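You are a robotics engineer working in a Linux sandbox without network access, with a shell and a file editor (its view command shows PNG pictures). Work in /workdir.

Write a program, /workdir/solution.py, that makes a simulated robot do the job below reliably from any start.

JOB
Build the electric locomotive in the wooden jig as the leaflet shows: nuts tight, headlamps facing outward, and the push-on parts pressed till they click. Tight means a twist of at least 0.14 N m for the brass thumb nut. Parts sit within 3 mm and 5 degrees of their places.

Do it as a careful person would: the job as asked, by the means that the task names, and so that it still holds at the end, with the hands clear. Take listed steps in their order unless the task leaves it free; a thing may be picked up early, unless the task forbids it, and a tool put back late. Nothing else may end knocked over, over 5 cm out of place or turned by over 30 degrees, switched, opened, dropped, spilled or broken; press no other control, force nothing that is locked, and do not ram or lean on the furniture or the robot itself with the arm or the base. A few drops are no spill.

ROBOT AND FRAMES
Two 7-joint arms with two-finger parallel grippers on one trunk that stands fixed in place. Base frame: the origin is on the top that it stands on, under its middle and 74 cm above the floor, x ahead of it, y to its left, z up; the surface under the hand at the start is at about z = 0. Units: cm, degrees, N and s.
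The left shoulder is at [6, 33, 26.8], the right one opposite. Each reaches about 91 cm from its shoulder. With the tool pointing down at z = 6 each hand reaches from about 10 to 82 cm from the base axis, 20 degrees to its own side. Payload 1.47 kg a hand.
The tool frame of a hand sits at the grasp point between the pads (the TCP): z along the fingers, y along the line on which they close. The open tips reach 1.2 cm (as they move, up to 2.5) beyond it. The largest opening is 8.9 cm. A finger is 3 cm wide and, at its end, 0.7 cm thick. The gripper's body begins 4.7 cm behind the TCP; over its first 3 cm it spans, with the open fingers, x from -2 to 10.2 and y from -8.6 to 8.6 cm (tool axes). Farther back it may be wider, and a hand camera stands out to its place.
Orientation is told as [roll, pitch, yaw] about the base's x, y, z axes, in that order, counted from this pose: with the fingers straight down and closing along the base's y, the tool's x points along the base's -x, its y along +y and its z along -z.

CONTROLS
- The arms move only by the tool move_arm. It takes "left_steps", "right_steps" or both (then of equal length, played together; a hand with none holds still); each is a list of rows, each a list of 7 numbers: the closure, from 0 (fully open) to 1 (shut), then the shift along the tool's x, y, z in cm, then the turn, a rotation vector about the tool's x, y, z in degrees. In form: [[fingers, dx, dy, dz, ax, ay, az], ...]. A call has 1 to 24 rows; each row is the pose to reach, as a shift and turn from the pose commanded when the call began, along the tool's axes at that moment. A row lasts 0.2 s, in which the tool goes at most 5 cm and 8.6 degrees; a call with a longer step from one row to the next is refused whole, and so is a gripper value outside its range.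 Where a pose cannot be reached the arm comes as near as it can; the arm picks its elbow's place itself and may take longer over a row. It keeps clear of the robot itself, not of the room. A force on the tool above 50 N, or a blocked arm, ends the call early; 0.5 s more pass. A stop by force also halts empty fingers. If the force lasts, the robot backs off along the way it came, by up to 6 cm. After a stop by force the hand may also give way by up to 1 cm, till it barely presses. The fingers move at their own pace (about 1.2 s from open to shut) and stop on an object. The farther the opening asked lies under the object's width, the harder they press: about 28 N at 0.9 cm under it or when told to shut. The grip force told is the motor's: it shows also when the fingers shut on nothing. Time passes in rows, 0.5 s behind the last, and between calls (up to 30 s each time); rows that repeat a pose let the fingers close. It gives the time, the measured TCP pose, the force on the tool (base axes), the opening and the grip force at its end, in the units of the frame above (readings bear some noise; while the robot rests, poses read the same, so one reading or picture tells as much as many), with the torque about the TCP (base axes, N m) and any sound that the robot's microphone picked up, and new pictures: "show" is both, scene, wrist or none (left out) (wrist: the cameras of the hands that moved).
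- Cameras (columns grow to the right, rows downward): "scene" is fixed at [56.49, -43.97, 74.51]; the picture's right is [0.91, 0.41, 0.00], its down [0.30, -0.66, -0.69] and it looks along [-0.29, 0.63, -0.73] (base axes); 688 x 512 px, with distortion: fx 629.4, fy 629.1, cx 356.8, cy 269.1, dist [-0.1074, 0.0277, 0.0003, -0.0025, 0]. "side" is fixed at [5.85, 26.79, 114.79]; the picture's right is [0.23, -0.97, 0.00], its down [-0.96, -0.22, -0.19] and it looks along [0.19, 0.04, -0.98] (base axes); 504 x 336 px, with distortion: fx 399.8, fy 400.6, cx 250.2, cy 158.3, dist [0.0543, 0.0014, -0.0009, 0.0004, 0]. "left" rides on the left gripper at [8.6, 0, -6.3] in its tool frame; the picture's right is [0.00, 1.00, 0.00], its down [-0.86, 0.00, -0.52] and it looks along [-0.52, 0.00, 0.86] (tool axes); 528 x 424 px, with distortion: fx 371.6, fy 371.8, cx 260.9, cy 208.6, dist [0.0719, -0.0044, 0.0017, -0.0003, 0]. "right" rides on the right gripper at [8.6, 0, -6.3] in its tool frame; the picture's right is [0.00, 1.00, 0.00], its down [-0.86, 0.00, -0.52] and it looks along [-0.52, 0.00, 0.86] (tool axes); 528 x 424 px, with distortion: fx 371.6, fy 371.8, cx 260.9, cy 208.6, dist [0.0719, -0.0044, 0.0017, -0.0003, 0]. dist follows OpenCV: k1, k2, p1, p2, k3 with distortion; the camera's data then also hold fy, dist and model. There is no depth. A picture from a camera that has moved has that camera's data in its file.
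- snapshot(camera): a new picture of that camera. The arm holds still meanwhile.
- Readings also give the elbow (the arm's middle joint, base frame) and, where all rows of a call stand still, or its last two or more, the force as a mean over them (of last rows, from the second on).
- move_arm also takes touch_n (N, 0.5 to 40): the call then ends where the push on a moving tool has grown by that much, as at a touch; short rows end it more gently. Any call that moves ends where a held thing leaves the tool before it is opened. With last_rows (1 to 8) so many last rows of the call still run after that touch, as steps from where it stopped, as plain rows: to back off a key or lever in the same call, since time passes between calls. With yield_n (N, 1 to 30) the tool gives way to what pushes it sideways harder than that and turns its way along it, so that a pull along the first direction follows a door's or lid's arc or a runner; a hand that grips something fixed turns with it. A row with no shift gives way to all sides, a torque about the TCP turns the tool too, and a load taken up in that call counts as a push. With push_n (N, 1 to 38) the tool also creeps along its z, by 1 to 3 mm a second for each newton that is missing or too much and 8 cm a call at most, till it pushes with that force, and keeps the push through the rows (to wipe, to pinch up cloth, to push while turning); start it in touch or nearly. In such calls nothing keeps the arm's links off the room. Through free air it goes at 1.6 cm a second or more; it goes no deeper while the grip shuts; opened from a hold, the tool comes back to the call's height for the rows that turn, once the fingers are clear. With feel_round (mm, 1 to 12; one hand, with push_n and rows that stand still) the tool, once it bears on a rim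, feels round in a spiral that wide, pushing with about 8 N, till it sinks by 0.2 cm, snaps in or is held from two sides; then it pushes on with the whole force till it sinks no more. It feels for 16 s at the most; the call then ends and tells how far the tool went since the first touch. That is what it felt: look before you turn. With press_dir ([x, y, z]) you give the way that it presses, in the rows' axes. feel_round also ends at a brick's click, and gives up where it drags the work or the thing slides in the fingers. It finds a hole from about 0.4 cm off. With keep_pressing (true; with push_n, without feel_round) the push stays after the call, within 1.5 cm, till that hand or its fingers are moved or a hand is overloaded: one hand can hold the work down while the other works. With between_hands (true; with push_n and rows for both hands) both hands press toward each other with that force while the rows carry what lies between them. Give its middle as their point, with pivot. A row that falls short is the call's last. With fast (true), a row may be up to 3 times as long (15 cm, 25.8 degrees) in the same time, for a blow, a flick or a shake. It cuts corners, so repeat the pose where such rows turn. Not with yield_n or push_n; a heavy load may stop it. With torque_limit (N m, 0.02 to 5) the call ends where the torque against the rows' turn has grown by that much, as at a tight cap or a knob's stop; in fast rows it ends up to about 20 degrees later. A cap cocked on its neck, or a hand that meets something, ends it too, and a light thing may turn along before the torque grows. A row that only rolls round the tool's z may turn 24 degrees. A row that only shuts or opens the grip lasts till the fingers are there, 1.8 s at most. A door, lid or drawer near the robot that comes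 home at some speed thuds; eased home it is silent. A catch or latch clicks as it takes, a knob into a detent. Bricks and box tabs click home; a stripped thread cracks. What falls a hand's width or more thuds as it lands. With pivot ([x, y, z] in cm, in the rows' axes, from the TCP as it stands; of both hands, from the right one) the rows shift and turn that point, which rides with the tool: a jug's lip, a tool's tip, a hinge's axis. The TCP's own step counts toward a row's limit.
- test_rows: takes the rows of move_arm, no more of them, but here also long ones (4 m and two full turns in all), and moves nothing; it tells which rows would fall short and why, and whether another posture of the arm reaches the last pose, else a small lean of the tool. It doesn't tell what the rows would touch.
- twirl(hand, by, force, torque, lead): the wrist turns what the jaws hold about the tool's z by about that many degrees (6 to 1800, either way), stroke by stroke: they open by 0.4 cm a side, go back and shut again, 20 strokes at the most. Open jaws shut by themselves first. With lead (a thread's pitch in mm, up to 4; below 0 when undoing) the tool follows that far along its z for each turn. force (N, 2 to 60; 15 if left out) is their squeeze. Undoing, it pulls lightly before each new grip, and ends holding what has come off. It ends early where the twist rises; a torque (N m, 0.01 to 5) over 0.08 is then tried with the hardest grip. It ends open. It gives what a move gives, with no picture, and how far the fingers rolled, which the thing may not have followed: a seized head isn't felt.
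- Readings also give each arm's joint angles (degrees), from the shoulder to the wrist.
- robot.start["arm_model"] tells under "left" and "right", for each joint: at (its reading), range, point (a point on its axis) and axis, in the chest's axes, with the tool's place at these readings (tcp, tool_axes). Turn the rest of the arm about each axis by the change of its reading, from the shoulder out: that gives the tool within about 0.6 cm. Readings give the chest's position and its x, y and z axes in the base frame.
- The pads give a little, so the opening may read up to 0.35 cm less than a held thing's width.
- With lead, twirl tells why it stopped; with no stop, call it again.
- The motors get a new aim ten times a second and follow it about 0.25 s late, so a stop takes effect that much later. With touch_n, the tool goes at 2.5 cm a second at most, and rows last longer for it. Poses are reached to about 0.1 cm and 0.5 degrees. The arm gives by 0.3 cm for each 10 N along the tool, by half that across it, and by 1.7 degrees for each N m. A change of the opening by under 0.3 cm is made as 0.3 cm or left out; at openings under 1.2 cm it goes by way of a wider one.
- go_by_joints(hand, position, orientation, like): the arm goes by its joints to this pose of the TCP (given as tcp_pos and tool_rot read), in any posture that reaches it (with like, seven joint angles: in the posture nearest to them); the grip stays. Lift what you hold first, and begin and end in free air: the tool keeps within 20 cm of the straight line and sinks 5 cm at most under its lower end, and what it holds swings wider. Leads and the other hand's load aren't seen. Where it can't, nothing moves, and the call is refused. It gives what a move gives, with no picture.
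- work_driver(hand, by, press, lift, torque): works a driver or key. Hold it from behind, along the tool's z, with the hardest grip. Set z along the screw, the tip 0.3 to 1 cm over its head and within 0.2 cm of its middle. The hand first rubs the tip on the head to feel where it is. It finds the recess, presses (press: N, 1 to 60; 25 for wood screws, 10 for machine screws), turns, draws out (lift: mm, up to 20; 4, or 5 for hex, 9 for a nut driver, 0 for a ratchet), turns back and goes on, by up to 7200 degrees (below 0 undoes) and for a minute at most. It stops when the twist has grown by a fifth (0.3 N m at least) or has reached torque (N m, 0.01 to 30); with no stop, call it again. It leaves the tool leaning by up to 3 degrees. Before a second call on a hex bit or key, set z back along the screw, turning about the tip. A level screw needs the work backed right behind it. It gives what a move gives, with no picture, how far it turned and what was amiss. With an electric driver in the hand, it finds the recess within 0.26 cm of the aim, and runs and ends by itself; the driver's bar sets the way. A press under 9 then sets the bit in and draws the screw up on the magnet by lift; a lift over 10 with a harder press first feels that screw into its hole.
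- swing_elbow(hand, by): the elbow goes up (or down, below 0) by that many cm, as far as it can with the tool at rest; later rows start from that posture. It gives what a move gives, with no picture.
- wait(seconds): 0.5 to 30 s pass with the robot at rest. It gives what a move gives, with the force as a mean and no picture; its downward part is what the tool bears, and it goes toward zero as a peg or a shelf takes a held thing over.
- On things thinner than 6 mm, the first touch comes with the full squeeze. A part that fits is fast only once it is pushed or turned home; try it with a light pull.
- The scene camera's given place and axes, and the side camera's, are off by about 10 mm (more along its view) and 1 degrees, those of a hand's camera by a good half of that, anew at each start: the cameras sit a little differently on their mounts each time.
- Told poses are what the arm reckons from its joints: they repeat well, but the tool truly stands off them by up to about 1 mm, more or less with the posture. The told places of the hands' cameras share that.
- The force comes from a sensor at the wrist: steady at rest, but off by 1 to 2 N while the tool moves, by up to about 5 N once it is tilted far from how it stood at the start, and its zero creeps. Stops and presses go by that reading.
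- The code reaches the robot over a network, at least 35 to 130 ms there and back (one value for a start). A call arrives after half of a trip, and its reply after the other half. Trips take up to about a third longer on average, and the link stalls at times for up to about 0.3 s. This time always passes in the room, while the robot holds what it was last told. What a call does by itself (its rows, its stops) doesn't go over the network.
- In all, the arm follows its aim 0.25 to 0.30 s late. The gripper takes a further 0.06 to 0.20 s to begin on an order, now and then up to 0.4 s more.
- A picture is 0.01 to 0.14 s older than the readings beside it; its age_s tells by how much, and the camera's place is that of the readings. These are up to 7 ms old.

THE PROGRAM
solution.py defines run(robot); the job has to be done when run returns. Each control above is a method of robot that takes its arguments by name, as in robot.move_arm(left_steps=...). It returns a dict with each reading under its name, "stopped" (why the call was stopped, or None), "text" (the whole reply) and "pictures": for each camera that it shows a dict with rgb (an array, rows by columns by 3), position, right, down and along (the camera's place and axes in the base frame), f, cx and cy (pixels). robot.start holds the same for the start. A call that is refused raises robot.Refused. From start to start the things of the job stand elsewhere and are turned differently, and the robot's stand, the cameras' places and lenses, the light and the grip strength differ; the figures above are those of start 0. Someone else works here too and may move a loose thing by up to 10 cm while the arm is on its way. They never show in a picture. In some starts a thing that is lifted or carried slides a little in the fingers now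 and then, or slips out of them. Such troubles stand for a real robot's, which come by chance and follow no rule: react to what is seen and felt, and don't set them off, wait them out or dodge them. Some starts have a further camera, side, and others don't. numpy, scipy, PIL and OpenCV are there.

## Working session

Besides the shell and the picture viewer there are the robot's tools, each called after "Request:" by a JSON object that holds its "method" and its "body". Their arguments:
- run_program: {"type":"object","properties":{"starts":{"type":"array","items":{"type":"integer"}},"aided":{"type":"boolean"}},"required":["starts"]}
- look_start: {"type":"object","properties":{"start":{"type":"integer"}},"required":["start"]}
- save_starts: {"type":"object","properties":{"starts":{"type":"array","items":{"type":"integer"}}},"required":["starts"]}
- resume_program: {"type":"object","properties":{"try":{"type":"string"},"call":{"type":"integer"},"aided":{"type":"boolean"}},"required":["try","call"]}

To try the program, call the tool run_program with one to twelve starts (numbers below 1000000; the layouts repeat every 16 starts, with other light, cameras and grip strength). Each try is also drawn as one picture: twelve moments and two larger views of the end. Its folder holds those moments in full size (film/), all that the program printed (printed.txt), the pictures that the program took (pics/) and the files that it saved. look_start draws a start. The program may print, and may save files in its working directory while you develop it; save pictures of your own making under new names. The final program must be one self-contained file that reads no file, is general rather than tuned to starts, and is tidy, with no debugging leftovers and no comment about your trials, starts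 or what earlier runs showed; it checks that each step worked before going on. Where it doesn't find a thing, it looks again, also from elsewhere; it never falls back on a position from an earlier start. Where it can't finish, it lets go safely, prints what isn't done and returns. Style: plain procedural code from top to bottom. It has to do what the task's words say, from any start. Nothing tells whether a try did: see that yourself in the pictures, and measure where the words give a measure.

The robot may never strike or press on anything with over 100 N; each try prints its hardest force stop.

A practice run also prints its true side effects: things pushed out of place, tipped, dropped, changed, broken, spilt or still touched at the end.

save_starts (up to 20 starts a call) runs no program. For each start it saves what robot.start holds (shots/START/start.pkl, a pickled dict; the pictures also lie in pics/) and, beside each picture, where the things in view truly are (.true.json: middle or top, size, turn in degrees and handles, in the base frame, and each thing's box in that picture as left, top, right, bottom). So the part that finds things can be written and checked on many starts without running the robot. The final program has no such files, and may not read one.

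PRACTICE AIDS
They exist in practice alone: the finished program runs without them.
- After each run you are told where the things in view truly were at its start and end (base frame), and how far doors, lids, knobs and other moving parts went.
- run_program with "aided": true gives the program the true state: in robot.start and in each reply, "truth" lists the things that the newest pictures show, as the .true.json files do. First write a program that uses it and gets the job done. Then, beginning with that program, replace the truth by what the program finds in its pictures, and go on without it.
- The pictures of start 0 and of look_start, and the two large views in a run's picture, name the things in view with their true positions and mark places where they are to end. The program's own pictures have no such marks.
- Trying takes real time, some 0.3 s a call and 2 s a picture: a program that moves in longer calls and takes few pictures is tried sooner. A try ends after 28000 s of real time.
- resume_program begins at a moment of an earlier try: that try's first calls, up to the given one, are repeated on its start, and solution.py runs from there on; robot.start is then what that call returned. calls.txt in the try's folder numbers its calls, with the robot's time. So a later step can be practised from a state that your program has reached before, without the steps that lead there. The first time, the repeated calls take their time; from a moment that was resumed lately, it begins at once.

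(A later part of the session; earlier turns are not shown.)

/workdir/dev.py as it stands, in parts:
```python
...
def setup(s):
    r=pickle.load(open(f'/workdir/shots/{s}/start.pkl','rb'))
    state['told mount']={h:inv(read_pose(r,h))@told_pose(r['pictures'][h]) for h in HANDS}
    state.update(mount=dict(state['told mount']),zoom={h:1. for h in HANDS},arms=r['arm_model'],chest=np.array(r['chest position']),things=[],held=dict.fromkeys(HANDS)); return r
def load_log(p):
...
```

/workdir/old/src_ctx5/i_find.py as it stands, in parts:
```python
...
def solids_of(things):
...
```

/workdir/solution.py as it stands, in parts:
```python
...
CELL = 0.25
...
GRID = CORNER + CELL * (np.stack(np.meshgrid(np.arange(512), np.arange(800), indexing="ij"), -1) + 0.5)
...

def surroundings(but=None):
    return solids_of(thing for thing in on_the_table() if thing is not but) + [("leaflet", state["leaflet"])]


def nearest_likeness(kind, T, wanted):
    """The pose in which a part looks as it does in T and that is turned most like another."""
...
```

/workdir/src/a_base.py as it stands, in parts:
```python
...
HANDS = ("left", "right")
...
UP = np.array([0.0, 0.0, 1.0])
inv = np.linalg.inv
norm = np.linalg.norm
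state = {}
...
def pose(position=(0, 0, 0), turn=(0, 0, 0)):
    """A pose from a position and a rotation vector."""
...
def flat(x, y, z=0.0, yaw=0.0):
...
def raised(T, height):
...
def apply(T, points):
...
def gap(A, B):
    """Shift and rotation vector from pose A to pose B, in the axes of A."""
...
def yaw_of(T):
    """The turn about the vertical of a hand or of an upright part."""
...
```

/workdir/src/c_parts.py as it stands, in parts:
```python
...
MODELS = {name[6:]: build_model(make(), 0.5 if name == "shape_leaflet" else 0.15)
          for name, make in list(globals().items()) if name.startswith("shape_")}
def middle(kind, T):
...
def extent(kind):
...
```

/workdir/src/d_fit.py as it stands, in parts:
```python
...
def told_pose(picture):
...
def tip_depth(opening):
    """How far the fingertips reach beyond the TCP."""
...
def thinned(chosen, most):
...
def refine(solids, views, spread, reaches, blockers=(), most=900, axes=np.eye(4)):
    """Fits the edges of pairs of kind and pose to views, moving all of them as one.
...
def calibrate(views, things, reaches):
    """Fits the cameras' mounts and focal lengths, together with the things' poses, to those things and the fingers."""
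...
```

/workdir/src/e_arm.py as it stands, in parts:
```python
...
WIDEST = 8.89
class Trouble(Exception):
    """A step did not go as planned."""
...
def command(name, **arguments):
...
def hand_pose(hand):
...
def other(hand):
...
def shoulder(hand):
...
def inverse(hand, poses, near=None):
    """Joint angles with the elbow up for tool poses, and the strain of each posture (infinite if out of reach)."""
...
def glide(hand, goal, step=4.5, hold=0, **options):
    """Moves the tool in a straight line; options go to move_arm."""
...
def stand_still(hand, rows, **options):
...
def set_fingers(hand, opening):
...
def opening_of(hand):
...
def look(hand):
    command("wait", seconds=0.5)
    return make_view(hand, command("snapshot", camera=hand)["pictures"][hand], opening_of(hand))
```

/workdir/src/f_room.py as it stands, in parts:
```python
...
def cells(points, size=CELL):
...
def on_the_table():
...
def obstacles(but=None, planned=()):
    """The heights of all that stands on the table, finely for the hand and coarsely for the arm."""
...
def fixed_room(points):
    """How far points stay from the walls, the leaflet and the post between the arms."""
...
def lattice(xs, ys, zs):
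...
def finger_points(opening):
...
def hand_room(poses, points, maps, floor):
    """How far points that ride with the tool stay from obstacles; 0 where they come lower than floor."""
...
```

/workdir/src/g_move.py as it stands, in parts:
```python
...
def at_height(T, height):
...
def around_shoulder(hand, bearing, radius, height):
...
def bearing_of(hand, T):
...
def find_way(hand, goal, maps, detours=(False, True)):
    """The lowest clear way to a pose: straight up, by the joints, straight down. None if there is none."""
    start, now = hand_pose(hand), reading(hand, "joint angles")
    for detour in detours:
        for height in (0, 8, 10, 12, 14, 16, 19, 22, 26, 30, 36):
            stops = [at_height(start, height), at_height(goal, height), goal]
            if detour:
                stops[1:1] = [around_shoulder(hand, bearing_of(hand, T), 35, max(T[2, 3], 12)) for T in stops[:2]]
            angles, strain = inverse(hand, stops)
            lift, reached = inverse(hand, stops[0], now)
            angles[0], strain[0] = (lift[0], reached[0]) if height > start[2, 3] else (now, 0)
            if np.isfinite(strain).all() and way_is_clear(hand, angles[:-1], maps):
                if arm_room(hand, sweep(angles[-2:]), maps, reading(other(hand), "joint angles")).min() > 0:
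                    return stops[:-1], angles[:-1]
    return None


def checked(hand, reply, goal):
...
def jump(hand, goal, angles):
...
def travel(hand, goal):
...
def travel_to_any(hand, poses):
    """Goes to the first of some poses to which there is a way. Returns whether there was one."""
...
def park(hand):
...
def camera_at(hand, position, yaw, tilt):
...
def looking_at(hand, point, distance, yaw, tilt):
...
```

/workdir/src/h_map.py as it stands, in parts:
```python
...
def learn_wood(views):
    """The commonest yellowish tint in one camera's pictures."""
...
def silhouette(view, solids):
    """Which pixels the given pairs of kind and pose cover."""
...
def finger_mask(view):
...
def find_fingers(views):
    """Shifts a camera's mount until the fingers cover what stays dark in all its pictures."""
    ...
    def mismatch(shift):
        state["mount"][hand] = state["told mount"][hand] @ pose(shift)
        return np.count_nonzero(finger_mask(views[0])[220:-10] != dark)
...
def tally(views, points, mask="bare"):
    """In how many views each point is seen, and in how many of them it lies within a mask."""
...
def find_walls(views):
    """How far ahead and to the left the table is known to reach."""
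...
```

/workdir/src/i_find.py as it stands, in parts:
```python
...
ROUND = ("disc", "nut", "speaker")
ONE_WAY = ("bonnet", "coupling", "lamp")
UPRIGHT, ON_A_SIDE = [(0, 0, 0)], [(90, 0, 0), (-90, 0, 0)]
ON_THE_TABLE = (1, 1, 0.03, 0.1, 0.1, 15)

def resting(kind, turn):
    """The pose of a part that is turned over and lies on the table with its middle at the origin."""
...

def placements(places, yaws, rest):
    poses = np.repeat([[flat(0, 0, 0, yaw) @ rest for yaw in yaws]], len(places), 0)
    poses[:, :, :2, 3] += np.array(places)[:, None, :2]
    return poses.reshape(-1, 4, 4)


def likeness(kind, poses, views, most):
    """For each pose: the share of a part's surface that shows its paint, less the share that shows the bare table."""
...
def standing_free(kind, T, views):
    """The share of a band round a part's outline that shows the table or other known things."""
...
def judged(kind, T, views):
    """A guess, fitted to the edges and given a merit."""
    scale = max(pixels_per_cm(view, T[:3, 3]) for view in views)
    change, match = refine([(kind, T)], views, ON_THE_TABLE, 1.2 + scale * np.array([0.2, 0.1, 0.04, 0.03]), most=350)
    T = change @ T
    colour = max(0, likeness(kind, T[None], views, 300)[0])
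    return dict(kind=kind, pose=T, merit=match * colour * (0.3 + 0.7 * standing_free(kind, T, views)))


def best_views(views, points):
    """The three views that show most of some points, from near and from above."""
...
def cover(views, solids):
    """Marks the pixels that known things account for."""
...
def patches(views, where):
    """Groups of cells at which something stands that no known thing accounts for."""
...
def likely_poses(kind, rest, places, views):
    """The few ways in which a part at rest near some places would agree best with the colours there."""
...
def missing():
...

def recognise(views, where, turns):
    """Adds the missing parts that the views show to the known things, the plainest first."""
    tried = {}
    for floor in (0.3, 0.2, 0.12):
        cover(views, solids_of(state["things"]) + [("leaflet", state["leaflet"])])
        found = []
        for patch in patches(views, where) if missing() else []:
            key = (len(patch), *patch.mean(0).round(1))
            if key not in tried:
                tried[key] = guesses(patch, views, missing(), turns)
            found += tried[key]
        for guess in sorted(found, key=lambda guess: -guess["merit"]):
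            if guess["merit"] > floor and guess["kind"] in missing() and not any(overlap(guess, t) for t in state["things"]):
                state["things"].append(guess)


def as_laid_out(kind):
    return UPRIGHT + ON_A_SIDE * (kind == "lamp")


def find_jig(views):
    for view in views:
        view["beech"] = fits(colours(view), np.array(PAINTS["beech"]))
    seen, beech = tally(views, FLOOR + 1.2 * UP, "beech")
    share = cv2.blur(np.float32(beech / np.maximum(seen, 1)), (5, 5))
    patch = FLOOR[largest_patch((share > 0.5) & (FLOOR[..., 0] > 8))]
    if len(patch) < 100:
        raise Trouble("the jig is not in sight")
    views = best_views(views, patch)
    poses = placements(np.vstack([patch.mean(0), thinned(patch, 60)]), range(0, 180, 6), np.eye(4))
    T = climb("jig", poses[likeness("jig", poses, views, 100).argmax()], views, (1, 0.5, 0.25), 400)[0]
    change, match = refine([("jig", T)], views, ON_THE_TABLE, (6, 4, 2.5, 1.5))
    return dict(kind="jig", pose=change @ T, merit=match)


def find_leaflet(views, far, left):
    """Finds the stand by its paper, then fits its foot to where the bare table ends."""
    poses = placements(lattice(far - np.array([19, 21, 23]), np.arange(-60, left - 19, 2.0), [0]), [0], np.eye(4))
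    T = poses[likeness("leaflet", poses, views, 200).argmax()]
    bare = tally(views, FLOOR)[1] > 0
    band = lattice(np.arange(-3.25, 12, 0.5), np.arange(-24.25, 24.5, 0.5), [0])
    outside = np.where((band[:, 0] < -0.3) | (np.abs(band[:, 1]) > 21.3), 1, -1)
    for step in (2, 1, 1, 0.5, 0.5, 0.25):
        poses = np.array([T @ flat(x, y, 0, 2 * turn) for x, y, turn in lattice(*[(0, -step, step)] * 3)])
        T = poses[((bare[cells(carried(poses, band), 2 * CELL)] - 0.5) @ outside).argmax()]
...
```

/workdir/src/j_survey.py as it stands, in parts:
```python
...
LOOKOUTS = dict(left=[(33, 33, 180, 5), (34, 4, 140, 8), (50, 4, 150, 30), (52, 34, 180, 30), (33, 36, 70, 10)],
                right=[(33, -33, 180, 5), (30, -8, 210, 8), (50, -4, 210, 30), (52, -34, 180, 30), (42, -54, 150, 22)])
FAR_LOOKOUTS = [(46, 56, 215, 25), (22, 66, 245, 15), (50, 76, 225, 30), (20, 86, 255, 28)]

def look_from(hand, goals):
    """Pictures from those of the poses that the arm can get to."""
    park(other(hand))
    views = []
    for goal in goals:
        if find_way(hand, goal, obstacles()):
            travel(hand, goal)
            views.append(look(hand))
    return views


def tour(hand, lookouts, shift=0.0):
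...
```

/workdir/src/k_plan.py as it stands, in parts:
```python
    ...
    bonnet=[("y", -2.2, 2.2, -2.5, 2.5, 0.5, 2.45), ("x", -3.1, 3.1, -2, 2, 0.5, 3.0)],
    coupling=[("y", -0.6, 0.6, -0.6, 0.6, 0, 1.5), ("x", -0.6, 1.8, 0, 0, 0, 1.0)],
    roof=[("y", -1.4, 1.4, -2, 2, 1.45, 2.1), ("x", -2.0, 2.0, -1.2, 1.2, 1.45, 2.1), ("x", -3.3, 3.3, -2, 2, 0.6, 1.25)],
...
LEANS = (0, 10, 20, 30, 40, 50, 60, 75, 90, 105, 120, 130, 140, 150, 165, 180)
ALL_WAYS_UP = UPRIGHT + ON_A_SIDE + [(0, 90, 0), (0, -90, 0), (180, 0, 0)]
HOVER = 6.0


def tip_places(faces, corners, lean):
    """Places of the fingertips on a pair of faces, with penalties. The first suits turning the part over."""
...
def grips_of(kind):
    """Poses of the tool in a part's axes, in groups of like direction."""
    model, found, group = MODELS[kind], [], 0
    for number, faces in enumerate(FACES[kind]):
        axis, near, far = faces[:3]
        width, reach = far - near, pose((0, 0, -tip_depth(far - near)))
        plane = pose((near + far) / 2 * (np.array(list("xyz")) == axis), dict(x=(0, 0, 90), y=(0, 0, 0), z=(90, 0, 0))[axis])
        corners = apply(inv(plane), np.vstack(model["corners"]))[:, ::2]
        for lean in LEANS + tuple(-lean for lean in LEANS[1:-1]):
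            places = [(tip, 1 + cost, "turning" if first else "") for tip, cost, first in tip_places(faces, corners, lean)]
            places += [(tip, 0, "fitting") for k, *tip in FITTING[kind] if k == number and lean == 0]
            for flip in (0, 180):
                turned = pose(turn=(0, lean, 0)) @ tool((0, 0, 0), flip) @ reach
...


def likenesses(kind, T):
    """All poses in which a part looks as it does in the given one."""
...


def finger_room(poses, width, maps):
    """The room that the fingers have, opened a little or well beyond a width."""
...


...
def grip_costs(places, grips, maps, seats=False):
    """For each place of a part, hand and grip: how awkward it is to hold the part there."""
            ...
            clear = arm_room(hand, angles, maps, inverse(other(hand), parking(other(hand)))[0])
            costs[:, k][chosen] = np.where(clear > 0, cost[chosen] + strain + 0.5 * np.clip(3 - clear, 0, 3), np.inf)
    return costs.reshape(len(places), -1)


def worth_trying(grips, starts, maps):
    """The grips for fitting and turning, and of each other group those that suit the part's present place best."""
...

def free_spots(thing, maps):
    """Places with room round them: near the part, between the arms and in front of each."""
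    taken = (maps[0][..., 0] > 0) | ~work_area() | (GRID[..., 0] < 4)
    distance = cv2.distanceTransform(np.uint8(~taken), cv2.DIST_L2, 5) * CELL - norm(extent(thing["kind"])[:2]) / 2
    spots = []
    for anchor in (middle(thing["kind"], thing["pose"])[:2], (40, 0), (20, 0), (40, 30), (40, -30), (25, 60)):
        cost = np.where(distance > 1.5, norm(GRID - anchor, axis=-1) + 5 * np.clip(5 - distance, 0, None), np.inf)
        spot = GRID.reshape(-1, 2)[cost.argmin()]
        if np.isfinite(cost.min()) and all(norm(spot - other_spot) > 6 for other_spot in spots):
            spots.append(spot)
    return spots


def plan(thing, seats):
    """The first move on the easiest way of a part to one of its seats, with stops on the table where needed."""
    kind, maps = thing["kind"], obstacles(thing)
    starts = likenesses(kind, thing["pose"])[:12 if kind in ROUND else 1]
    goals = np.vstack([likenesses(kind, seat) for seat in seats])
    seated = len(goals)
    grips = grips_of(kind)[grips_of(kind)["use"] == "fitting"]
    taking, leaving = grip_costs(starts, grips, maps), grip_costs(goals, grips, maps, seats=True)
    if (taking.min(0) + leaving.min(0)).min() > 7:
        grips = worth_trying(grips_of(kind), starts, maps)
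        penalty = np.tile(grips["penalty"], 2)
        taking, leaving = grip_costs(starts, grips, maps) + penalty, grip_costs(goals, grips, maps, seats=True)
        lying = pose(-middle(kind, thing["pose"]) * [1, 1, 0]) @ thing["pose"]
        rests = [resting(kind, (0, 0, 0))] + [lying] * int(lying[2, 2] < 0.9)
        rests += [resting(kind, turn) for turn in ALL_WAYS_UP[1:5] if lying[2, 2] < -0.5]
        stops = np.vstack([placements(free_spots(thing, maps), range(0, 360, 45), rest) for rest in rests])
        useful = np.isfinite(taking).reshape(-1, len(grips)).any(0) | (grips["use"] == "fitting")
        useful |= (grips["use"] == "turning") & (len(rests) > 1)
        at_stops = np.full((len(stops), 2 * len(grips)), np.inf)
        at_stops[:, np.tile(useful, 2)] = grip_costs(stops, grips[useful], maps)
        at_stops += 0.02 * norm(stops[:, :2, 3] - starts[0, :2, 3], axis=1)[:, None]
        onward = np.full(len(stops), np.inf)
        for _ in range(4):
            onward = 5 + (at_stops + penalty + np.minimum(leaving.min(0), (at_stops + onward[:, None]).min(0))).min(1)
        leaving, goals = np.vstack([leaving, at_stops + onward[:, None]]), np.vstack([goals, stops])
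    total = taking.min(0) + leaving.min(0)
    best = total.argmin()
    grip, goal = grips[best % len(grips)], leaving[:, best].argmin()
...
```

```bash
cd /workdir; python - <<'EOF'
def sub(path, old, new, count=1):
    s=open(path).read()
    assert old in s, (path, old)
    open(path,'w').write(s.replace(old,new,count))

# ---- find
sub('src/i_find.py','''UPRIGHT, ON_A_SIDE = [(0, 0, 0)], [(90, 0, 0), (-90, 0, 0)]
''','''UPRIGHT, ON_A_SIDE, ON_AN_END = [(0, 0, 0)], [(90, 0, 0), (-90, 0, 0)], [(0, 90, 0), (0, -90, 0)]
''')
sub('src/i_find.py','''def placements(''','''def as_laid_out(kind):
    return UPRIGHT + ON_A_SIDE * (kind == "lamp")


@cache
def any_way_up(kind):
    """The turns at which a part can come to rest after a fall, each with its middle as low as it gets."""
    model, found = MODELS[kind], list(as_laid_out(kind))
    corners = np.vstack(model["corners"]) - np.average(model["skin"], 0, model["area"])
    for turn in ON_A_SIDE + ON_AN_END + [(180, 0, 0)]:
        def tipped(lean):
            return Rotation.from_rotvec([*lean, 0], degrees=True) * Rotation.from_rotvec(turn, degrees=True)
        lean = minimize(lambda lean: -tipped(lean).apply(corners)[:, 2].min(), (0, 0), method="Nelder-Mead",
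                        options=dict(initial_simplex=[(0, 0), (3, 0), (0, 3)], xatol=0.1)).x
        ups = likenesses(kind, np.eye(4))[:, :3, :3] @ tipped(lean).as_matrix()[2]
        if all(norm((ups - pose(turn=known)[2, :3]) * [kind != "wheelset", 1, kind != "wheelset"], axis=1).min() > 0.3
               for known in found):
            found.append(tuple(tipped(lean).as_rotvec(degrees=True)))
    return found


def likenesses(kind, T):
    """All poses in which a part looks as it does in the given one."""
    period = 15 if kind in ROUND else 360 if kind in ONE_WAY else 180
    return np.array([T @ flat(0, 0, 0, yaw) for yaw in range(0, 360, period)])


def placements(''')
s=open('src/i_find.py').read()
a=s.rindex('def as_laid_out'); b=s.index('def find_jig')
open('src/i_find.py','w').write(s[:a]+s[b:])
sub('src/i_find.py','''    return dict(kind=kind, pose=T, merit=match * colour * (0.3 + 0.7 * standing_free(kind, T, views)))''',
'''    usual = 1.0 if T[2, 2] > 0.9 or kind == "lamp" else 0.85
    return dict(kind=kind, pose=T, setbacks=[], merit=usual * match * colour * (0.3 + 0.7 * standing_free(kind, T, views)))''')
sub('src/i_find.py','''def recognise(''','''def surroundings(but=None):
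    return solids_of(thing for thing in on_the_table() if thing is not but) + [("leaflet", state["leaflet"])]


def recognise(''')
sub('src/i_find.py','''cover(views, solids_of(state["things"]) + [("leaflet", state["leaflet"])])''','cover(views, surroundings())')
sub('src/i_find.py','''def find_jig(views):
''','''def find_jig(views):
    """Finds the jig by the tint of its wood. None if it is not in sight."""
''')
sub('src/i_find.py','''        raise Trouble("the jig is not in sight")''','        return None')
sub('src/i_find.py','''    return dict(kind="jig", pose=change @ T, merit=match)''','''    return dict(kind="jig", pose=change @ T, seat=np.eye(4)) if match > 0.15 else None''')

s=open('src/j_survey.py').read()
s=s[:s.index('def look_from')]+'''def tour(hand, lookouts, shift):
    """Pictures from those of the lookouts, moved by a shift, that the arm can get to."""
    park(other(hand))
    set_fingers(hand, WIDEST)
    views = []
    for x, y, yaw, tilt in lookouts:
        goal = camera_at(hand, (x - shift, y + shift, 42), yaw + 3 * shift, tilt)
        if find_way(hand, goal, obstacles()):
            travel(hand, goal)
            views.append(look(hand))
    return views


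def whole_tour(shift):
    return tour("right", LOOKOUTS["right"], shift) + tour("left", LOOKOUTS["left"] + FAR_LOOKOUTS, shift)


def work_area():
    reach = np.min([norm(GRID - shoulder(hand)[:2], axis=-1) for hand in HANDS], 0)
    return (GRID < state["walls"]).all(-1) & (GRID[..., 0] > -8) & (norm(GRID, axis=-1) > 5.5) & (reach > 7) & (reach < 84)


def map_clutter(views, where):
    """Enters the heights of whatever the views show there that is no known thing."""
    cover(views, surroundings())
    heights = np.zeros(where.shape, np.float32)
    for patch in patches(views, where & (fixed_room(np.insert(GRID, 2, 0.9, -1)) > 0)):
        if len(patch) * CELL ** 2 > 1.5:
            levels = np.arange(1.0, TALLEST_PART)
            solid = np.cumprod(tally(views, patch[:, None] * [1, 1, 0] + levels[:, None] * UP)[1] == 0, axis=1)
            heights[cells(patch)] = solid.sum(1) + 1
    seen = np.zeros(where.shape, bool)
    seen[where] = tally(views, np.insert(GRID[where], 2, 0, 1))[0] > 0
    state["clutter"] = np.where(seen, heights, state["clutter"])


def first_survey():
    """Finds the walls, the leaflet, the jig and the parts, and calibrates the cameras on them."""
    for hand in HANDS:
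        T = around_shoulder(hand, 0, 33, 33)
        jump(hand, T, inverse(hand, T)[0][0])
    views = []
    for hand in HANDS[::-1]:
        own = tour(hand, LOOKOUTS[hand], 0)
        find_fingers(own)
        state["wood"][hand] = learn_wood(own)
        views += own
    calibrate(views, [], (4, 3, 2, 1.5))
    state["walls"] = find_walls(views)
    views += tour("left", FAR_LOOKOUTS, 0)
    state["walls"] = find_walls(views)
    jig = find_jig(views) or find_jig(views + whole_tour(6))
    if not jig:
        raise Trouble("the jig is not in sight")
    calibrate(views, [jig], (5, 3, 2))
    state.update(things=[jig], leaflet=find_leaflet(views, *state["walls"]), clutter=np.float32(6) * work_area())
    recognise(views, work_area(), as_laid_out)
    calibrate(views, state["things"], (4, 3, 2, 1.5))
    map_clutter(views, work_area())


def loose(kind=None):
    return [thing for thing in on_the_table() if "seat" not in thing and kind in (None, thing["kind"])]


def forget(thing):
    state["things"] = [known for known in state["things"] if known is not thing]


def update_map(views, where):
    """Forgets the parts that have left their places, finds the missing ones and enters the rest as clutter."""
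    for thing in loose():
        if where[cells(thing["pose"][:3, 3])]:
            cover(views, surroundings(thing))
            shown = best_views(views, apply(thing["pose"], thinned(MODELS[thing["kind"]]["skin"], 60)))
            if shown and likeness(thing["kind"], thing["pose"][None], shown, 200)[0] < -0.1:
                forget(thing)
    recognise(views, where, any_way_up)
    map_clutter(views, where)


def search(place, twist=0):
    """Looks round a place from three sides."""
    hand = min(HANDS, key=lambda hand: norm(place[:2] - shoulder(hand)[:2]))
    park(other(hand))
    set_fingers(hand, WIDEST)
    views = []
    for turn in bearing_of(hand, pose(place)) + twist + np.array([180, 250, 110]):
        if travel_to_any(hand, [looking_at(hand, place * [1, 1, 0], distance, turn, tilt)
                                for tilt in (15, 30, 0, -15) for distance in (36, 42)]):
            views.append(look(hand))
    if views:
        update_map(views, work_area() & (norm(GRID - place[:2], axis=-1) < 18))
'''
open('src/j_survey.py','w').write(s)

# ---- plan
s=open('src/k_plan.py').read()
a=s.index('def likenesses'); b=s.index('def finger_room')
s=s[:a]+s[b:]
open('src/k_plan.py','w').write(s)
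sub('src/k_plan.py','''    coupling=[("y", -0.6, 0.6, -0.6, 0.6, 0, 1.5), ("x", -0.6, 1.8, 0, 0, 0, 1.0)],''',
'''    coupling=[("y", -0.6, 0.6, -0.6, 0.6, 0, 1.5), ("x", -0.6, 1.8, 0, 0, 0, 1.0), ("y", -0.19, 0.19, 1.0, 1.8, 0, 1.0)],''')
sub('src/k_plan.py','ALL_WAYS_UP = UPRIGHT + ON_A_SIDE + [(0, 90, 0), (0, -90, 0), (180, 0, 0)]\nHOVER = 6.0\n','')
sub('src/k_plan.py','''            places = [(tip, 1 + cost, "turning" if first else "") for tip, cost, first in tip_places(faces, corners, lean)]''',
'''            places = [(tip, 1 + 0.7 * number + cost, "turning" if first else "")
                      for tip, cost, first in tip_places(faces, corners, lean)]''')
sub('src/k_plan.py','np.where(clear > 0, cost[chosen]','np.where(clear > 0.3, cost[chosen]')
s=open('src/k_plan.py').read()
s=s[:s.index('def free_spots')]+'''def free_spots(thing, maps):
    """Places with room round them, well off the jig: near the part, between the arms and in front of each."""
    floor = np.insert(GRID, 2, 0, -1)
    by_the_jig = (np.abs(apply(inv(state["things"][0]["pose"]), floor)[..., :2]) < (15, 7)).all(-1)
    taken = (maps[0][..., 0] > 0) | ~work_area() | (GRID[..., 0] < 4) | (fixed_room(floor) < 2) | by_the_jig
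    distance = cv2.distanceTransform(np.uint8(~taken), cv2.DIST_L2, 5) * CELL - norm(extent(thing["kind"])[:2]) / 2
    spots = []
    for anchor in (middle(thing["kind"], thing["pose"])[:2], (40, 0), (20, 0), (40, 30), (40, -30), (25, 60)):
        cost = np.where(distance > 1.5, norm(GRID - anchor, axis=-1) + 5 * np.clip(5 - distance, 0, None), np.inf)
        spot = GRID.reshape(-1, 2)[cost.argmin()]
        if np.isfinite(cost.min()) and all(norm(spot - other_spot) > 6 for other_spot in spots):
            spots.append(spot)
    return spots


def ways_to_take(thing):
    return likenesses(thing["kind"], thing["pose"])[:12 if thing["kind"] in ROUND else 1]


def setback_costs(thing, grips):
    """For each hand and grip: a penalty for the times that it went wrong with this part."""
    return np.concatenate([sum((4.0 * (grips["group"] == group) for tried, group in thing["setbacks"] if tried == hand),
                               np.zeros(len(grips))) for hand in HANDS])


def plan(thing, seats, direct=True):
    """The first move on the easiest way of a part to one of its seats, with stops on the table where needed or asked."""
    kind, maps, starts = thing["kind"], obstacles(thing), ways_to_take(thing)
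    goals = np.vstack([likenesses(kind, seat) for seat in seats])
    seated = len(goals)
    grips = grips_of(kind)[grips_of(kind)["use"] == "fitting"]
    taking = grip_costs(starts, grips, maps) + setback_costs(thing, grips)
    leaving = grip_costs(goals, grips, maps, seats=True)
    if (taking.min(0) + leaving.min(0)).min() > 7 or not direct:
        grips = worth_trying(grips_of(kind), starts, maps)
        penalty = np.tile(grips["penalty"], 2)
        taking = grip_costs(starts, grips, maps) + penalty + setback_costs(thing, grips)
        leaving = grip_costs(goals, grips, maps, seats=True)
        lying = pose(-middle(kind, thing["pose"]) * [1, 1, 0]) @ thing["pose"]
        rests = [resting(kind, UPRIGHT[0])] + [lying] * int(lying[2, 2] < 0.9)
        rests += [resting(kind, turn) for turn in any_way_up(kind)[1:] if lying[2, 2] < -0.5 < pose(turn=turn)[2, 2]]
        spots = free_spots(thing, maps if direct else obstacles())
        stops = np.vstack([placements(spots, range(0, 360, 45), rest) for rest in rests])
        useful = np.isfinite(taking).reshape(-1, len(grips)).any(0) | (grips["use"] == "fitting")
        useful |= (grips["use"] == "turning") & (len(rests) > 1)
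        at_stops = np.full((len(stops), 2 * len(grips)), np.inf)
        at_stops[:, np.tile(useful, 2)] = grip_costs(stops, grips[useful], maps)
        at_stops += 0.02 * norm(stops[:, :2, 3] - starts[0, :2, 3], axis=1)[:, None]
        onward = np.full(len(stops), np.inf)
        for _ in range(4):
            onward = 5 + (at_stops + penalty + np.minimum(leaving.min(0), (at_stops + onward[:, None]).min(0))).min(1)
        leaving = np.vstack([leaving + (0 if direct else np.inf), at_stops + onward[:, None]])
        goals = np.vstack([goals, stops])
    total = taking.min(0) + leaving.min(0)
    best = total.argmin()
    grip, goal = grips[best % len(grips)], leaving[:, best].argmin()
    return dict(thing=thing, cost=total[best], hand=HANDS[best // len(grips)], grip=grip["tool"], width=grip["width"],
                group=grip["group"], start=starts[taking[:, best].argmin()], goal=goals[goal], seated=goal < seated)


def ease_of_taking(thing, planned=()):
    """The cost of the easiest grip on a loose part, with some more solids in their planned places."""
    maps, starts = obstacles(thing, planned), ways_to_take(thing)
    grips = worth_trying(grips_of(thing["kind"]), starts, maps)
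    return (grip_costs(starts, grips, maps) + np.tile(grips["penalty"], 2)).min()
'''
open('src/k_plan.py','w').write(s)
EOF
cat > src/l_handle.py <<'EOF'


# ---------------------------------------------------------------- taking a part and putting it down

# Where a part that has slid in the fingers is looked for: shifts along the tool's x and z, and a turn between the pads.
SLIDES = ((0, 0, 0), (0, 0.35, 0), (0, 0.8, 0), (-0.35, 0, 0), (0, 0, 10), (0, 0, -10), (0, 0.5, 22), (0, 0.5, -22))


def creep(hand, goal, step=0.3, touch=3.0):
    """Moves slowly, no farther than to a touch. Returns whether it got there."""
    return not glide(hand, goal, step, touch_n=touch)["stopped"]


def rise(hand, height):
    goal = raised(hand_pose(hand), height)
    checked(hand, glide(hand, goal, step=1.0), goal)


def nearest_likeness(kind, T, wanted):
    """The pose in which a part looks as it does in T and that is turned most like another."""
    if kind in ROUND:
        turn = (inv(T) @ wanted)[:2, :2]
        return T @ flat(0, 0, 0, np.degrees(np.arctan2(turn[1, 0] - turn[0, 1], turn.trace())))
    return max(likenesses(kind, T), key=lambda P: (P[:3, :3] * wanted[:3, :3]).sum())


def offset(kind, A, B):
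    """How far apart two poses of a part are, in cm and in degrees."""
    return norm(middle(kind, A) - middle(kind, B)), norm(gap(A, nearest_likeness(kind, B, A))[3:])


def relocate(thing, view):
    """Fits a loose part anew near its last place. Returns whether it is there."""
    kind, T = thing["kind"], thing["pose"]
    cover([view], surroundings(thing))
    here = middle(kind, T) * [1, 1, 0]
    rests = [pose(-here) @ T]
    if kind == "lamp" and abs(T[2, 1]) > 0.9:
        rests.append(resting(kind, (-90 * np.sign(T[2, 1]), 0, 0)))
    places = here + lattice(*[(0, -0.7, 0.7)] * 2, [0])
    poses = [T] + [P for rest in rests for P, _ in likely_poses(kind, rest, places, [view])]
    best = max((judged(kind, P, [view]) for P in poses), key=lambda guess: guess["merit"])
    if best["merit"] > 0.22:
        thing["pose"] = nearest_likeness(kind, best["pose"], T)
    return best["merit"] > 0.22


def viewpoints(hand, thing, grasp):
    """Poses near a grasp from which the camera has a part in full view, the best first."""
    point, near = middle(thing["kind"], thing["pose"]), 16 + 0.5 * extent(thing["kind"]).max()
    tilt = np.degrees(np.arcsin(grasp[2, 0]))
    return [looking_at(hand, point, near + farther, yaw_of(grasp) + turn, max(tilt, least))
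            for least in (-5, -15, -25, -45) for turn in (0, 40, -40) for farther in (0, 5, 11)]


def roomy_opening(grasp, width, but):
    """How far the fingers can open round a part without meeting its neighbours."""
    maps = obstacles(but)
    openings = np.minimum(width + np.array([0.5, 0.8, 1.1, 1.4]), WIDEST)
    rooms = [min(hand_room(grasp[None], finger_points(opening), maps, -1)[0], 0.5) for opening in openings]
    return openings[len(rooms) - 1 - np.argmax(rooms[::-1])]


def holds(hand, width):
    return state["closure"][hand] == 1 and abs(opening_of(hand) - width) < 0.3


def held_pose():
    return hand_pose(state["held"]["hand"]) @ state["held"]["grip"]


def fit_in_hand(view, kind, grip, spread, slides=SLIDES[:1]):
    """Fits a part between the fingers to a picture. Returns its pose in the tool's axes and how well that matches."""
    pads, fits_ = pose((0, 0, tip_depth(view["opening"]) - 0.5)), []
    for x, z, turn in slides:
        guess = view["tool"] @ pads @ pose((x, 0, z), (0, turn, 0)) @ inv(pads) @ grip
        change, match = refine([(kind, guess)], [view], spread, (7, 4, 2.5, 1.5, 1.2), solids_of(assembly()), 500, view["tool"])
        fits_.append((nearest_likeness(kind, inv(view["tool"]) @ change @ guess, grip), match - 0.08 * bool(x or z or turn)))
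    return max(fits_, key=lambda fit: fit[1])


def check_grip():
    """Looks at the held part. Returns the picture and whether the part still sits in the fingers as it was taken."""
    held = state["held"]
    kind, view = held["thing"]["kind"], look(held["hand"])
    if not holds(held["hand"], held["width"]):
        raise Trouble(f"the {kind} is no longer in the fingers")
    held["grip"], _ = fit_in_hand(view, kind, held["grip"], (0.2, 0.1, 0.003, 0.2, 2, 1), SLIDES)
    covered = silhouette(view, [(kind, view["tool"] @ held["grip"])]) | finger_mask(view)
    view["screened"] = cv2.dilate(covered, np.ones((13, 13), np.uint8))
    shift, turn = offset(kind, held["taken"], held["grip"])
    return view, shift < 0.2 and turn < 3


def take(hand, thing, width):
    """Shuts the fingers on the part between them, checks that they have it and sees how it sits."""
    set_fingers(hand, 0)
    view, kind = look(hand), thing["kind"]
    grip, match = fit_in_hand(view, kind, inv(view["tool"]) @ thing["pose"], (0.1, 0.1, 0.003, 0.1, 0.1, 2))
    if not holds(hand, width) or match < 0.22:
        raise Trouble(f"the fingers did not get the {kind} as they should")
    state["held"] = dict(hand=hand, thing=thing, width=width, grip=grip, taken=grip)


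def pick_up(move):
    """Takes a part as planned. Returns False if a close look calls for a new plan."""
    hand, thing = move["hand"], move["thing"]
    kind, thing["pose"] = thing["kind"], move["start"]
    park(other(hand))
    if not travel_to_any(hand, viewpoints(hand, thing, thing["pose"] @ move["grip"])):
        raise Trouble(f"the {hand} camera cannot get a view of the {kind}")
    set_fingers(hand, np.clip(move["width"] + 1.4, 5.0, WIDEST))
    if not relocate(thing, look(hand)):
        forget(thing)
        raise Trouble(f"the {kind} is not where it was")
    if norm(gap(move["start"], thing["pose"]) * [1, 1, 1, 0.08, 0.08, 0.08]) > 1.0:
        return False
    grasp = thing["pose"] @ move["grip"]
    set_fingers(hand, roomy_opening(grasp, move["width"], thing))
    travel(hand, raised(grasp, 4.0))
    if not creep(hand, grasp):
        raise Trouble(f"the fingers met something on their way to the {kind}")
    take(hand, thing, move["width"])
    rise(hand, 2.0)
    return True


def let_go(place, spare, height):
    held, state["held"] = state["held"], None
    held["thing"]["pose"] = place
    set_fingers(held["hand"], min(opening_of(held["hand"]) + spare, WIDEST))
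    rise(held["hand"], height)


def put_down(place):
    """Stands the held part on the table."""
    held = state["held"]
    travel(held["hand"], raised(place @ inv(held["grip"]), 2.5))
    check_grip()
    goal = place @ inv(held["grip"])
    if goal[2, 2] > -0.4 or norm(gap(hand_pose(held["hand"]), goal)[3:]) > 12:
        goal = pose(place[:3, 3] - held_pose()[:3, 3]) @ hand_pose(held["hand"])
    creep(held["hand"], raised(goal, -1.0), 0.2, 2.0)
    if held_pose()[2, 3] > place[2, 3] + 1.5:
        raise Trouble(f"something is in the way of the {held['thing']['kind']} on the table")
    let_go(place, roomy_opening(goal, held["width"], None) - held["width"], 4.0)
EOF
cat > src/m_seat.py <<'EOF'


# ---------------------------------------------------------------- fitting a part

# The leaflet's steps. Each part has what it sits on, its distance from the middle (a pair has one each way), its
# height over the underside of the chassis, and how far it has to be lifted to come clear of its seat.
STEPS = dict(chassis=("jig", 0, 0, 1.2), wheelset=("chassis", 3.6, -0.35, 3.15), motor=("chassis", 0, 1.2, 1.6),
             footplate=("chassis", 0, 1.5, 2.7), disc=("chassis", 6.4, 3.1, 2.4), nut=("chassis", 6.4, 4.5, 1.0),
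             board=("footplate", 0, 3.1, 0.65), speaker=("board", 0, 4.1, 0.7), cab=("footplate", 0, 3.1, 2.4),
             bonnet=("footplate", 6.07, 3.1, 5.2), coupling=("footplate", 10.75, 1.98, 0.95),
             roof=("cab", 0, 7.7, 0.6), pantograph=("roof", 0, 9.8, 0.6), lamp=("bonnet", 8.07, 6.3, 0.7))
# How far over its seat the hand leaves a part that it cannot take all the way down.
LEFT_HIGH = dict(motor=0.55, nut=0.5)
# The parts that click, each with the opening and the height at which the fingertips can press on it.
PUSH_ON = dict(board=(1.0, 1.0), speaker=(0, 1.4), roof=(1.0, 2.1), pantograph=(0, 2.66), lamp=(0, 2.0))
TIGHT = 0.2


def assembly():
    return [thing for thing in state["things"] if "seat" in thing]


def seats_of(kind):
    """A part's seats in the jig's axes."""
    _, x, z, _ = STEPS[kind]
    return [flat(0, 0, 2.6, yaw) @ flat(x, 0, z) for yaw in ((0, 180) if x else (0,))]


def open_seats(kind):
    taken = [thing["seat"][:3, 3] for thing in assembly() if thing["kind"] == kind]
    return [seat for seat in seats_of(kind) if all(norm(seat[:3, 3] - place) > 1 for place in taken)]


def host_of(kind, seat):
    """The fitted part that a seat is on; until there is one, the jig."""
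    hosts = [thing for thing in assembly() if thing["kind"] == STEPS[kind][0]]
    return min(hosts or assembly()[:1], key=lambda host: norm(host["seat"][:3, 3] - seat[:3, 3]))


def seat_pose(kind, seat):
    host = host_of(kind, seat)
    return host["pose"] @ inv(host["seat"]) @ seat


def sight_assembly(views, host, blockers=()):
    """Fits all that is built so far to pictures, then the part that the next one sits on by itself."""
    built = assembly()
    change, match = refine(solids_of(built), views, (0.4, 0.4, 0.003, 0.003, 0.003, 0.7), (14, 9, 6, 4, 2.5, 1.5, 1.2),
                           blockers, 600, host["pose"])
    if match < 0.2:
        raise Trouble("the locomotive is not as it was")
    for thing in built:
        thing["pose"] = change @ thing["pose"]
    rest = solids_of(thing for thing in built if thing is not host) + list(blockers)
    change, _ = refine(solids_of([host]), views, (0.03, 0.03, 0.003, 0.003, 0.003, 0.2), (2.5, 1.5, 1.2), rest, 900, host["pose"])
    host["pose"] = change @ host["pose"]


def line_up(seat, views):
    """Looks at the held part and at its seat. Returns the pose of the tool at which the part would be home."""
    kind = state["held"]["thing"]["kind"]
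    view, steady = check_grip()
    if not steady:
        raise Trouble(f"the {kind} has slid in the fingers")
    views.append(view)
    sight_assembly(views, host_of(kind, seat))
    return nearest_likeness(kind, seat_pose(kind, seat), held_pose()) @ inv(state["held"]["grip"])


def bring_over(hand, seat, goal):
    """Carries the held part to just over its seat, with a look from the side and one from there."""
    kind, views = state["held"]["thing"]["kind"], []
    lead, beside = STEPS[kind][3], 7.5 if extent(kind).max() > 10 else 3.0
    outward = pose(0.3 * goal[:3, 0] * (kind == "bonnet"))
    if not travel_to_any(hand, [raised(goal @ inv(state["held"]["grip"]), lead + up) @ flat(0, side * beside)
                                for up in (5, 8) for side in (1, -1, 0)]):
        raise Trouble(f"the {hand} arm has no way to the seat of the {kind}")
    above = outward @ raised(line_up(seat, views), lead + 0.6)
    high = at_height(above, hand_pose(hand)[2, 3])
    checked(hand, glide(hand, high, 2.0), high)
    if not creep(hand, above, 0.5):
        raise Trouble(f"the {kind} met something over its seat")
    home = line_up(seat, views)
    creep(hand, outward @ raised(home, lead + 0.3))
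    if kind == "bonnet" and creep(hand, outward @ raised(home, 0.8)):
        creep(hand, raised(home, 0.8), 0.1)
    return home


def bear_down(hand, force):
    """Pushes lightly, giving way sideways, until the hand sinks no more."""
    for _ in range(5):
        before = hand_pose(hand)[2, 3]
        stand_still(hand, 6, push_n=force, yield_n=1)
        if before - hand_pose(hand)[2, 3] < 0.08:
            return


def lower_into_seat(hand, home):
    """Lets the held part down; where it catches, it is felt into place."""
    kind = state["held"]["thing"]["kind"]
    low_enough = home[2, 3] + LEFT_HIGH.get(kind, 0) + (0.33 if kind in PUSH_ON else 0.3)
    for width in (3, 5):
        creep(hand, raised(home, LEFT_HIGH.get(kind, 0) - 0.3), 0.15, 2.5)
        bear_down(hand, 4)
        if hand_pose(hand)[2, 3] > low_enough:
            stand_still(hand, 8, push_n=5 if kind in LEFT_HIGH else 8, feel_round=width)
            bear_down(hand, 4)
        if hand_pose(hand)[2, 3] <= low_enough:
            return
        stand_still(hand, 6, push_n=1, yield_n=1)
        rise(hand, 0.5)
        creep(hand, at_height(home, hand_pose(hand)[2, 3]), 0.15)
    raise Trouble(f"the {kind} does not go into its seat")


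def press(hand, clicks, give):
    """Pushes harder and harder until a click is heard, or until the fingers slide."""
    top = hand_pose(hand)[2, 3]
    for force in (10, 14, 18, 22, 26, 30, 34):
        if state["clicks"] > clicks or hand_pose(hand)[2, 3] < top - 0.3:
            break
        stand_still(hand, 8, push_n=force, yield_n=give)
    stand_still(hand, 6, push_n=6, yield_n=1)


def press_from_above(hand, thing, home, clicks):
    """Presses a part home with the fingertips."""
    opening, top = PUSH_ON[thing["kind"]]
    set_fingers(hand, opening)
    goal = pose(thing["pose"][:3, 3] + (top + tip_depth(opening)) * UP - home[:3, 3]) @ home
    creep(hand, at_height(goal, hand_pose(hand)[2, 3]), 0.5)
    creep(hand, raised(goal, 0.8), 0.5)
    creep(hand, raised(goal, -0.3), 0.15, 2.5)
    press(hand, clicks, 5)
    stand_still(hand, 6, push_n=1, yield_n=1)
    set_fingers(hand, opening + 0.6)
    rise(hand, 4.0)


def tighten(hand):
    """Screws the held nut down. The fingers end open."""
    held, state["held"] = state["held"], None
    for _ in range(6):
        if "torque" in str(command("twirl", hand=hand, by=1800, force=20, torque=TIGHT, lead=0.8)["stopped"]):
            state["held"] = held
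            return
    state["held"] = held
    set_fingers(hand, 0)
    raise Trouble("the nut does not come tight")


def sits_well(thing, views):
    """Whether pictures show a part in its seat."""
    rest = solids_of(known for known in assembly() if known is not thing)
    change, match = refine(solids_of([thing]), views, (0.1, 0.1, 0.1, 1, 1, 2), (7, 4, 2.5, 1.5, 1.2), rest, 900, thing["pose"])
    shift, turn = offset(thing["kind"], thing["pose"], change @ thing["pose"])
    return match > 0.3 and shift < 0.3 and turn < 4


def fit_part(goal):
    """Puts the held part into its seat, makes it fast and checks it. A part that does not sit is taken again."""
    hand, thing, width = (state["held"][key] for key in ("hand", "thing", "width"))
    kind, clicks = thing["kind"], state["clicks"]
    seat = min(open_seats(kind), key=lambda seat: norm(seat_pose(kind, seat)[:3, 3] - goal[:3, 3]))
    home = bring_over(hand, seat, goal)
    place = home @ state["held"]["grip"]
    lower_into_seat(hand, home)
    if kind in PUSH_ON:
        press(hand, clicks, 1)
    stand_still(hand, 6, push_n=2 if kind == "nut" else 1, yield_n=1)
    if kind == "nut":
        tighten(hand)
    last_grip = hand_pose(hand)
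    let_go(place, 0.6, 5.0)
    if kind in PUSH_ON and state["clicks"] == clicks:
        press_from_above(hand, thing, home, clicks)
    set_fingers(hand, 6.0)
    view = look(hand)
    sight_assembly([view], host_of(kind, seat), solids_of([thing]))
    thing["pose"] = nearest_likeness(kind, seat_pose(kind, seat), place)
    if state["clicks"] > clicks or kind == "nut" or kind not in PUSH_ON and sits_well(thing, [view]):
        thing["seat"] = seat @ inv(seat_pose(kind, seat)) @ thing["pose"]
        return
    set_fingers(hand, min(width + 1.0, WIDEST))
    creep(hand, at_height(last_grip, hand_pose(hand)[2, 3]), 0.5)
    creep(hand, last_grip)
    take(hand, thing, width)
    raise Trouble(f"the {kind} does not sit as it should")
EOF
cat > src/n_job.py <<'EOF'


# ---------------------------------------------------------------- the job

def begin(robot):
    state.update(robot=robot, reading=robot.start, arms=robot.start["arm_model"], chest=np.array(robot.start["chest position"]),
                 closure=dict.fromkeys(HANDS, 0.0), zoom=dict.fromkeys(HANDS, 1.0), wood={}, things=[], held=None, clicks=0,
                 walls=(60, 56), leaflet=flat(200, 0), clutter=np.zeros(GRID.shape[:2], np.float32), last=None)
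    state["told mount"] = {hand: inv(hand_pose(hand)) @ told_pose(robot.start["pictures"][hand]) for hand in HANDS}
    state["mount"] = dict(state["told mount"])


def plan_for(thing, direct=True):
    return plan(thing, [seat_pose(thing["kind"], seat) for seat in open_seats(thing["kind"])], direct)


def carry_out(move):
    state["last"] = move
    if pick_up(move):
        (fit_part if move["seated"] else put_down)(move["goal"])
    state["last"] = None


def hemmed_in(thing):
    """Whether the growing locomotive would make a part near the jig much harder to take."""
    jig, kinds = state["things"][0]["pose"], list(STEPS)
    if (np.abs(apply(inv(jig), middle(thing["kind"], thing["pose"]))[:2]) > (19, 11)).any():
        return False
    built = [(kind, jig @ seat) for kind in kinds[:kinds.index(thing["kind"]) + 1] for seat in seats_of(kind)]
    return ease_of_taking(thing, built[:-1] if len(seats_of(thing["kind"])) == 1 else built) > ease_of_taking(thing) + 2.5


def next_move(kind):
    """The move to make next for a step. Parts that are in the way, or soon would be out of reach, are moved first."""
    if len(loose(kind)) < len(open_seats(kind)):
        return None
    if kind in list(STEPS)[:4]:
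        for thing in filter(hemmed_in, loose()):
            move = plan_for(thing, direct=False)
            if thing["kind"] != kind and move["cost"] < np.inf:
                return move
    move = min((plan_for(thing) for thing in loose(kind)), key=lambda move: move["cost"] + 20 * (not move["seated"]))
    if move["cost"] < np.inf:
        return move
    for stuck in loose(kind):
        place = middle(kind, stuck["pose"])
        for thing in sorted(loose(), key=lambda thing: norm(middle(thing["kind"], thing["pose"]) - place))[1:5]:
            move = plan_for(thing, direct=False)
            if move["cost"] < np.inf:
                return move
    return None


def come_free():
    """After a mishap: puts a held part back on the table, and lifts empty hands clear."""
    held = state["held"]
    if held and holds(held["hand"], held["width"]):
        stand_still(held["hand"], 2)
        rise(held["hand"], STEPS[held["thing"]["kind"]][3] + 1.0)
        put_down(state["last"]["start"])
    elif held:
        forget(held["thing"])
        state["held"] = None
    for hand in HANDS:
        if hand_pose(hand)[2, 3] < 20 and state["closure"][hand] == 1:
            set_fingers(hand, min(opening_of(hand) + 0.6, WIDEST))
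        if hand_pose(hand)[2, 3] < 20:
            rise(hand, 4.0)


def recover(kind, count):
    """Clears up after a mishap and looks at the table again: first where it happened, then all over."""
    move, hand_was = state["last"], state["held"] and held_pose()[:3, 3]
    come_free()
    state["last"] = None
    if move:
        move["thing"]["setbacks"].append((move["hand"], move["group"]))
        search(move["thing"]["pose"][:3, 3] if hand_was is None or kind not in missing() else hand_was, 25 * (count % 3))
    if not move or len(loose(kind)) < len(open_seats(kind)):
        update_map(whole_tour((6, -5, 0)[count % 3]), work_area())


def build():
    first_survey()
    for kind in STEPS:
        mishaps = 0
        for _ in range(40):
            if not open_seats(kind):
                break
            try:
                move = next_move(kind)
                if not move:
                    raise Trouble(f"no {kind} can be found or reached")
                carry_out(move)
            except Trouble as trouble:
                print(trouble)
                mishaps += 1
                if mishaps > 8:
                    raise
                recover(kind, mishaps)
        if open_seats(kind):
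            raise Trouble(f"the {kind} does not get to its seat")


def run(robot):
    begin(robot)
    try:
        build()
    except Trouble as trouble:
        print("Giving up:", trouble)
    try:
        come_free()
        for hand in HANDS:
            park(hand)
    except Trouble as trouble:
        print("Could not park:", trouble)
    undone = [kind for kind in STEPS if open_seats(kind)]
    print("Not fitted: " + ", ".join(undone) if undone else "The locomotive is built.")
EOF
```

```text
(no output)
```

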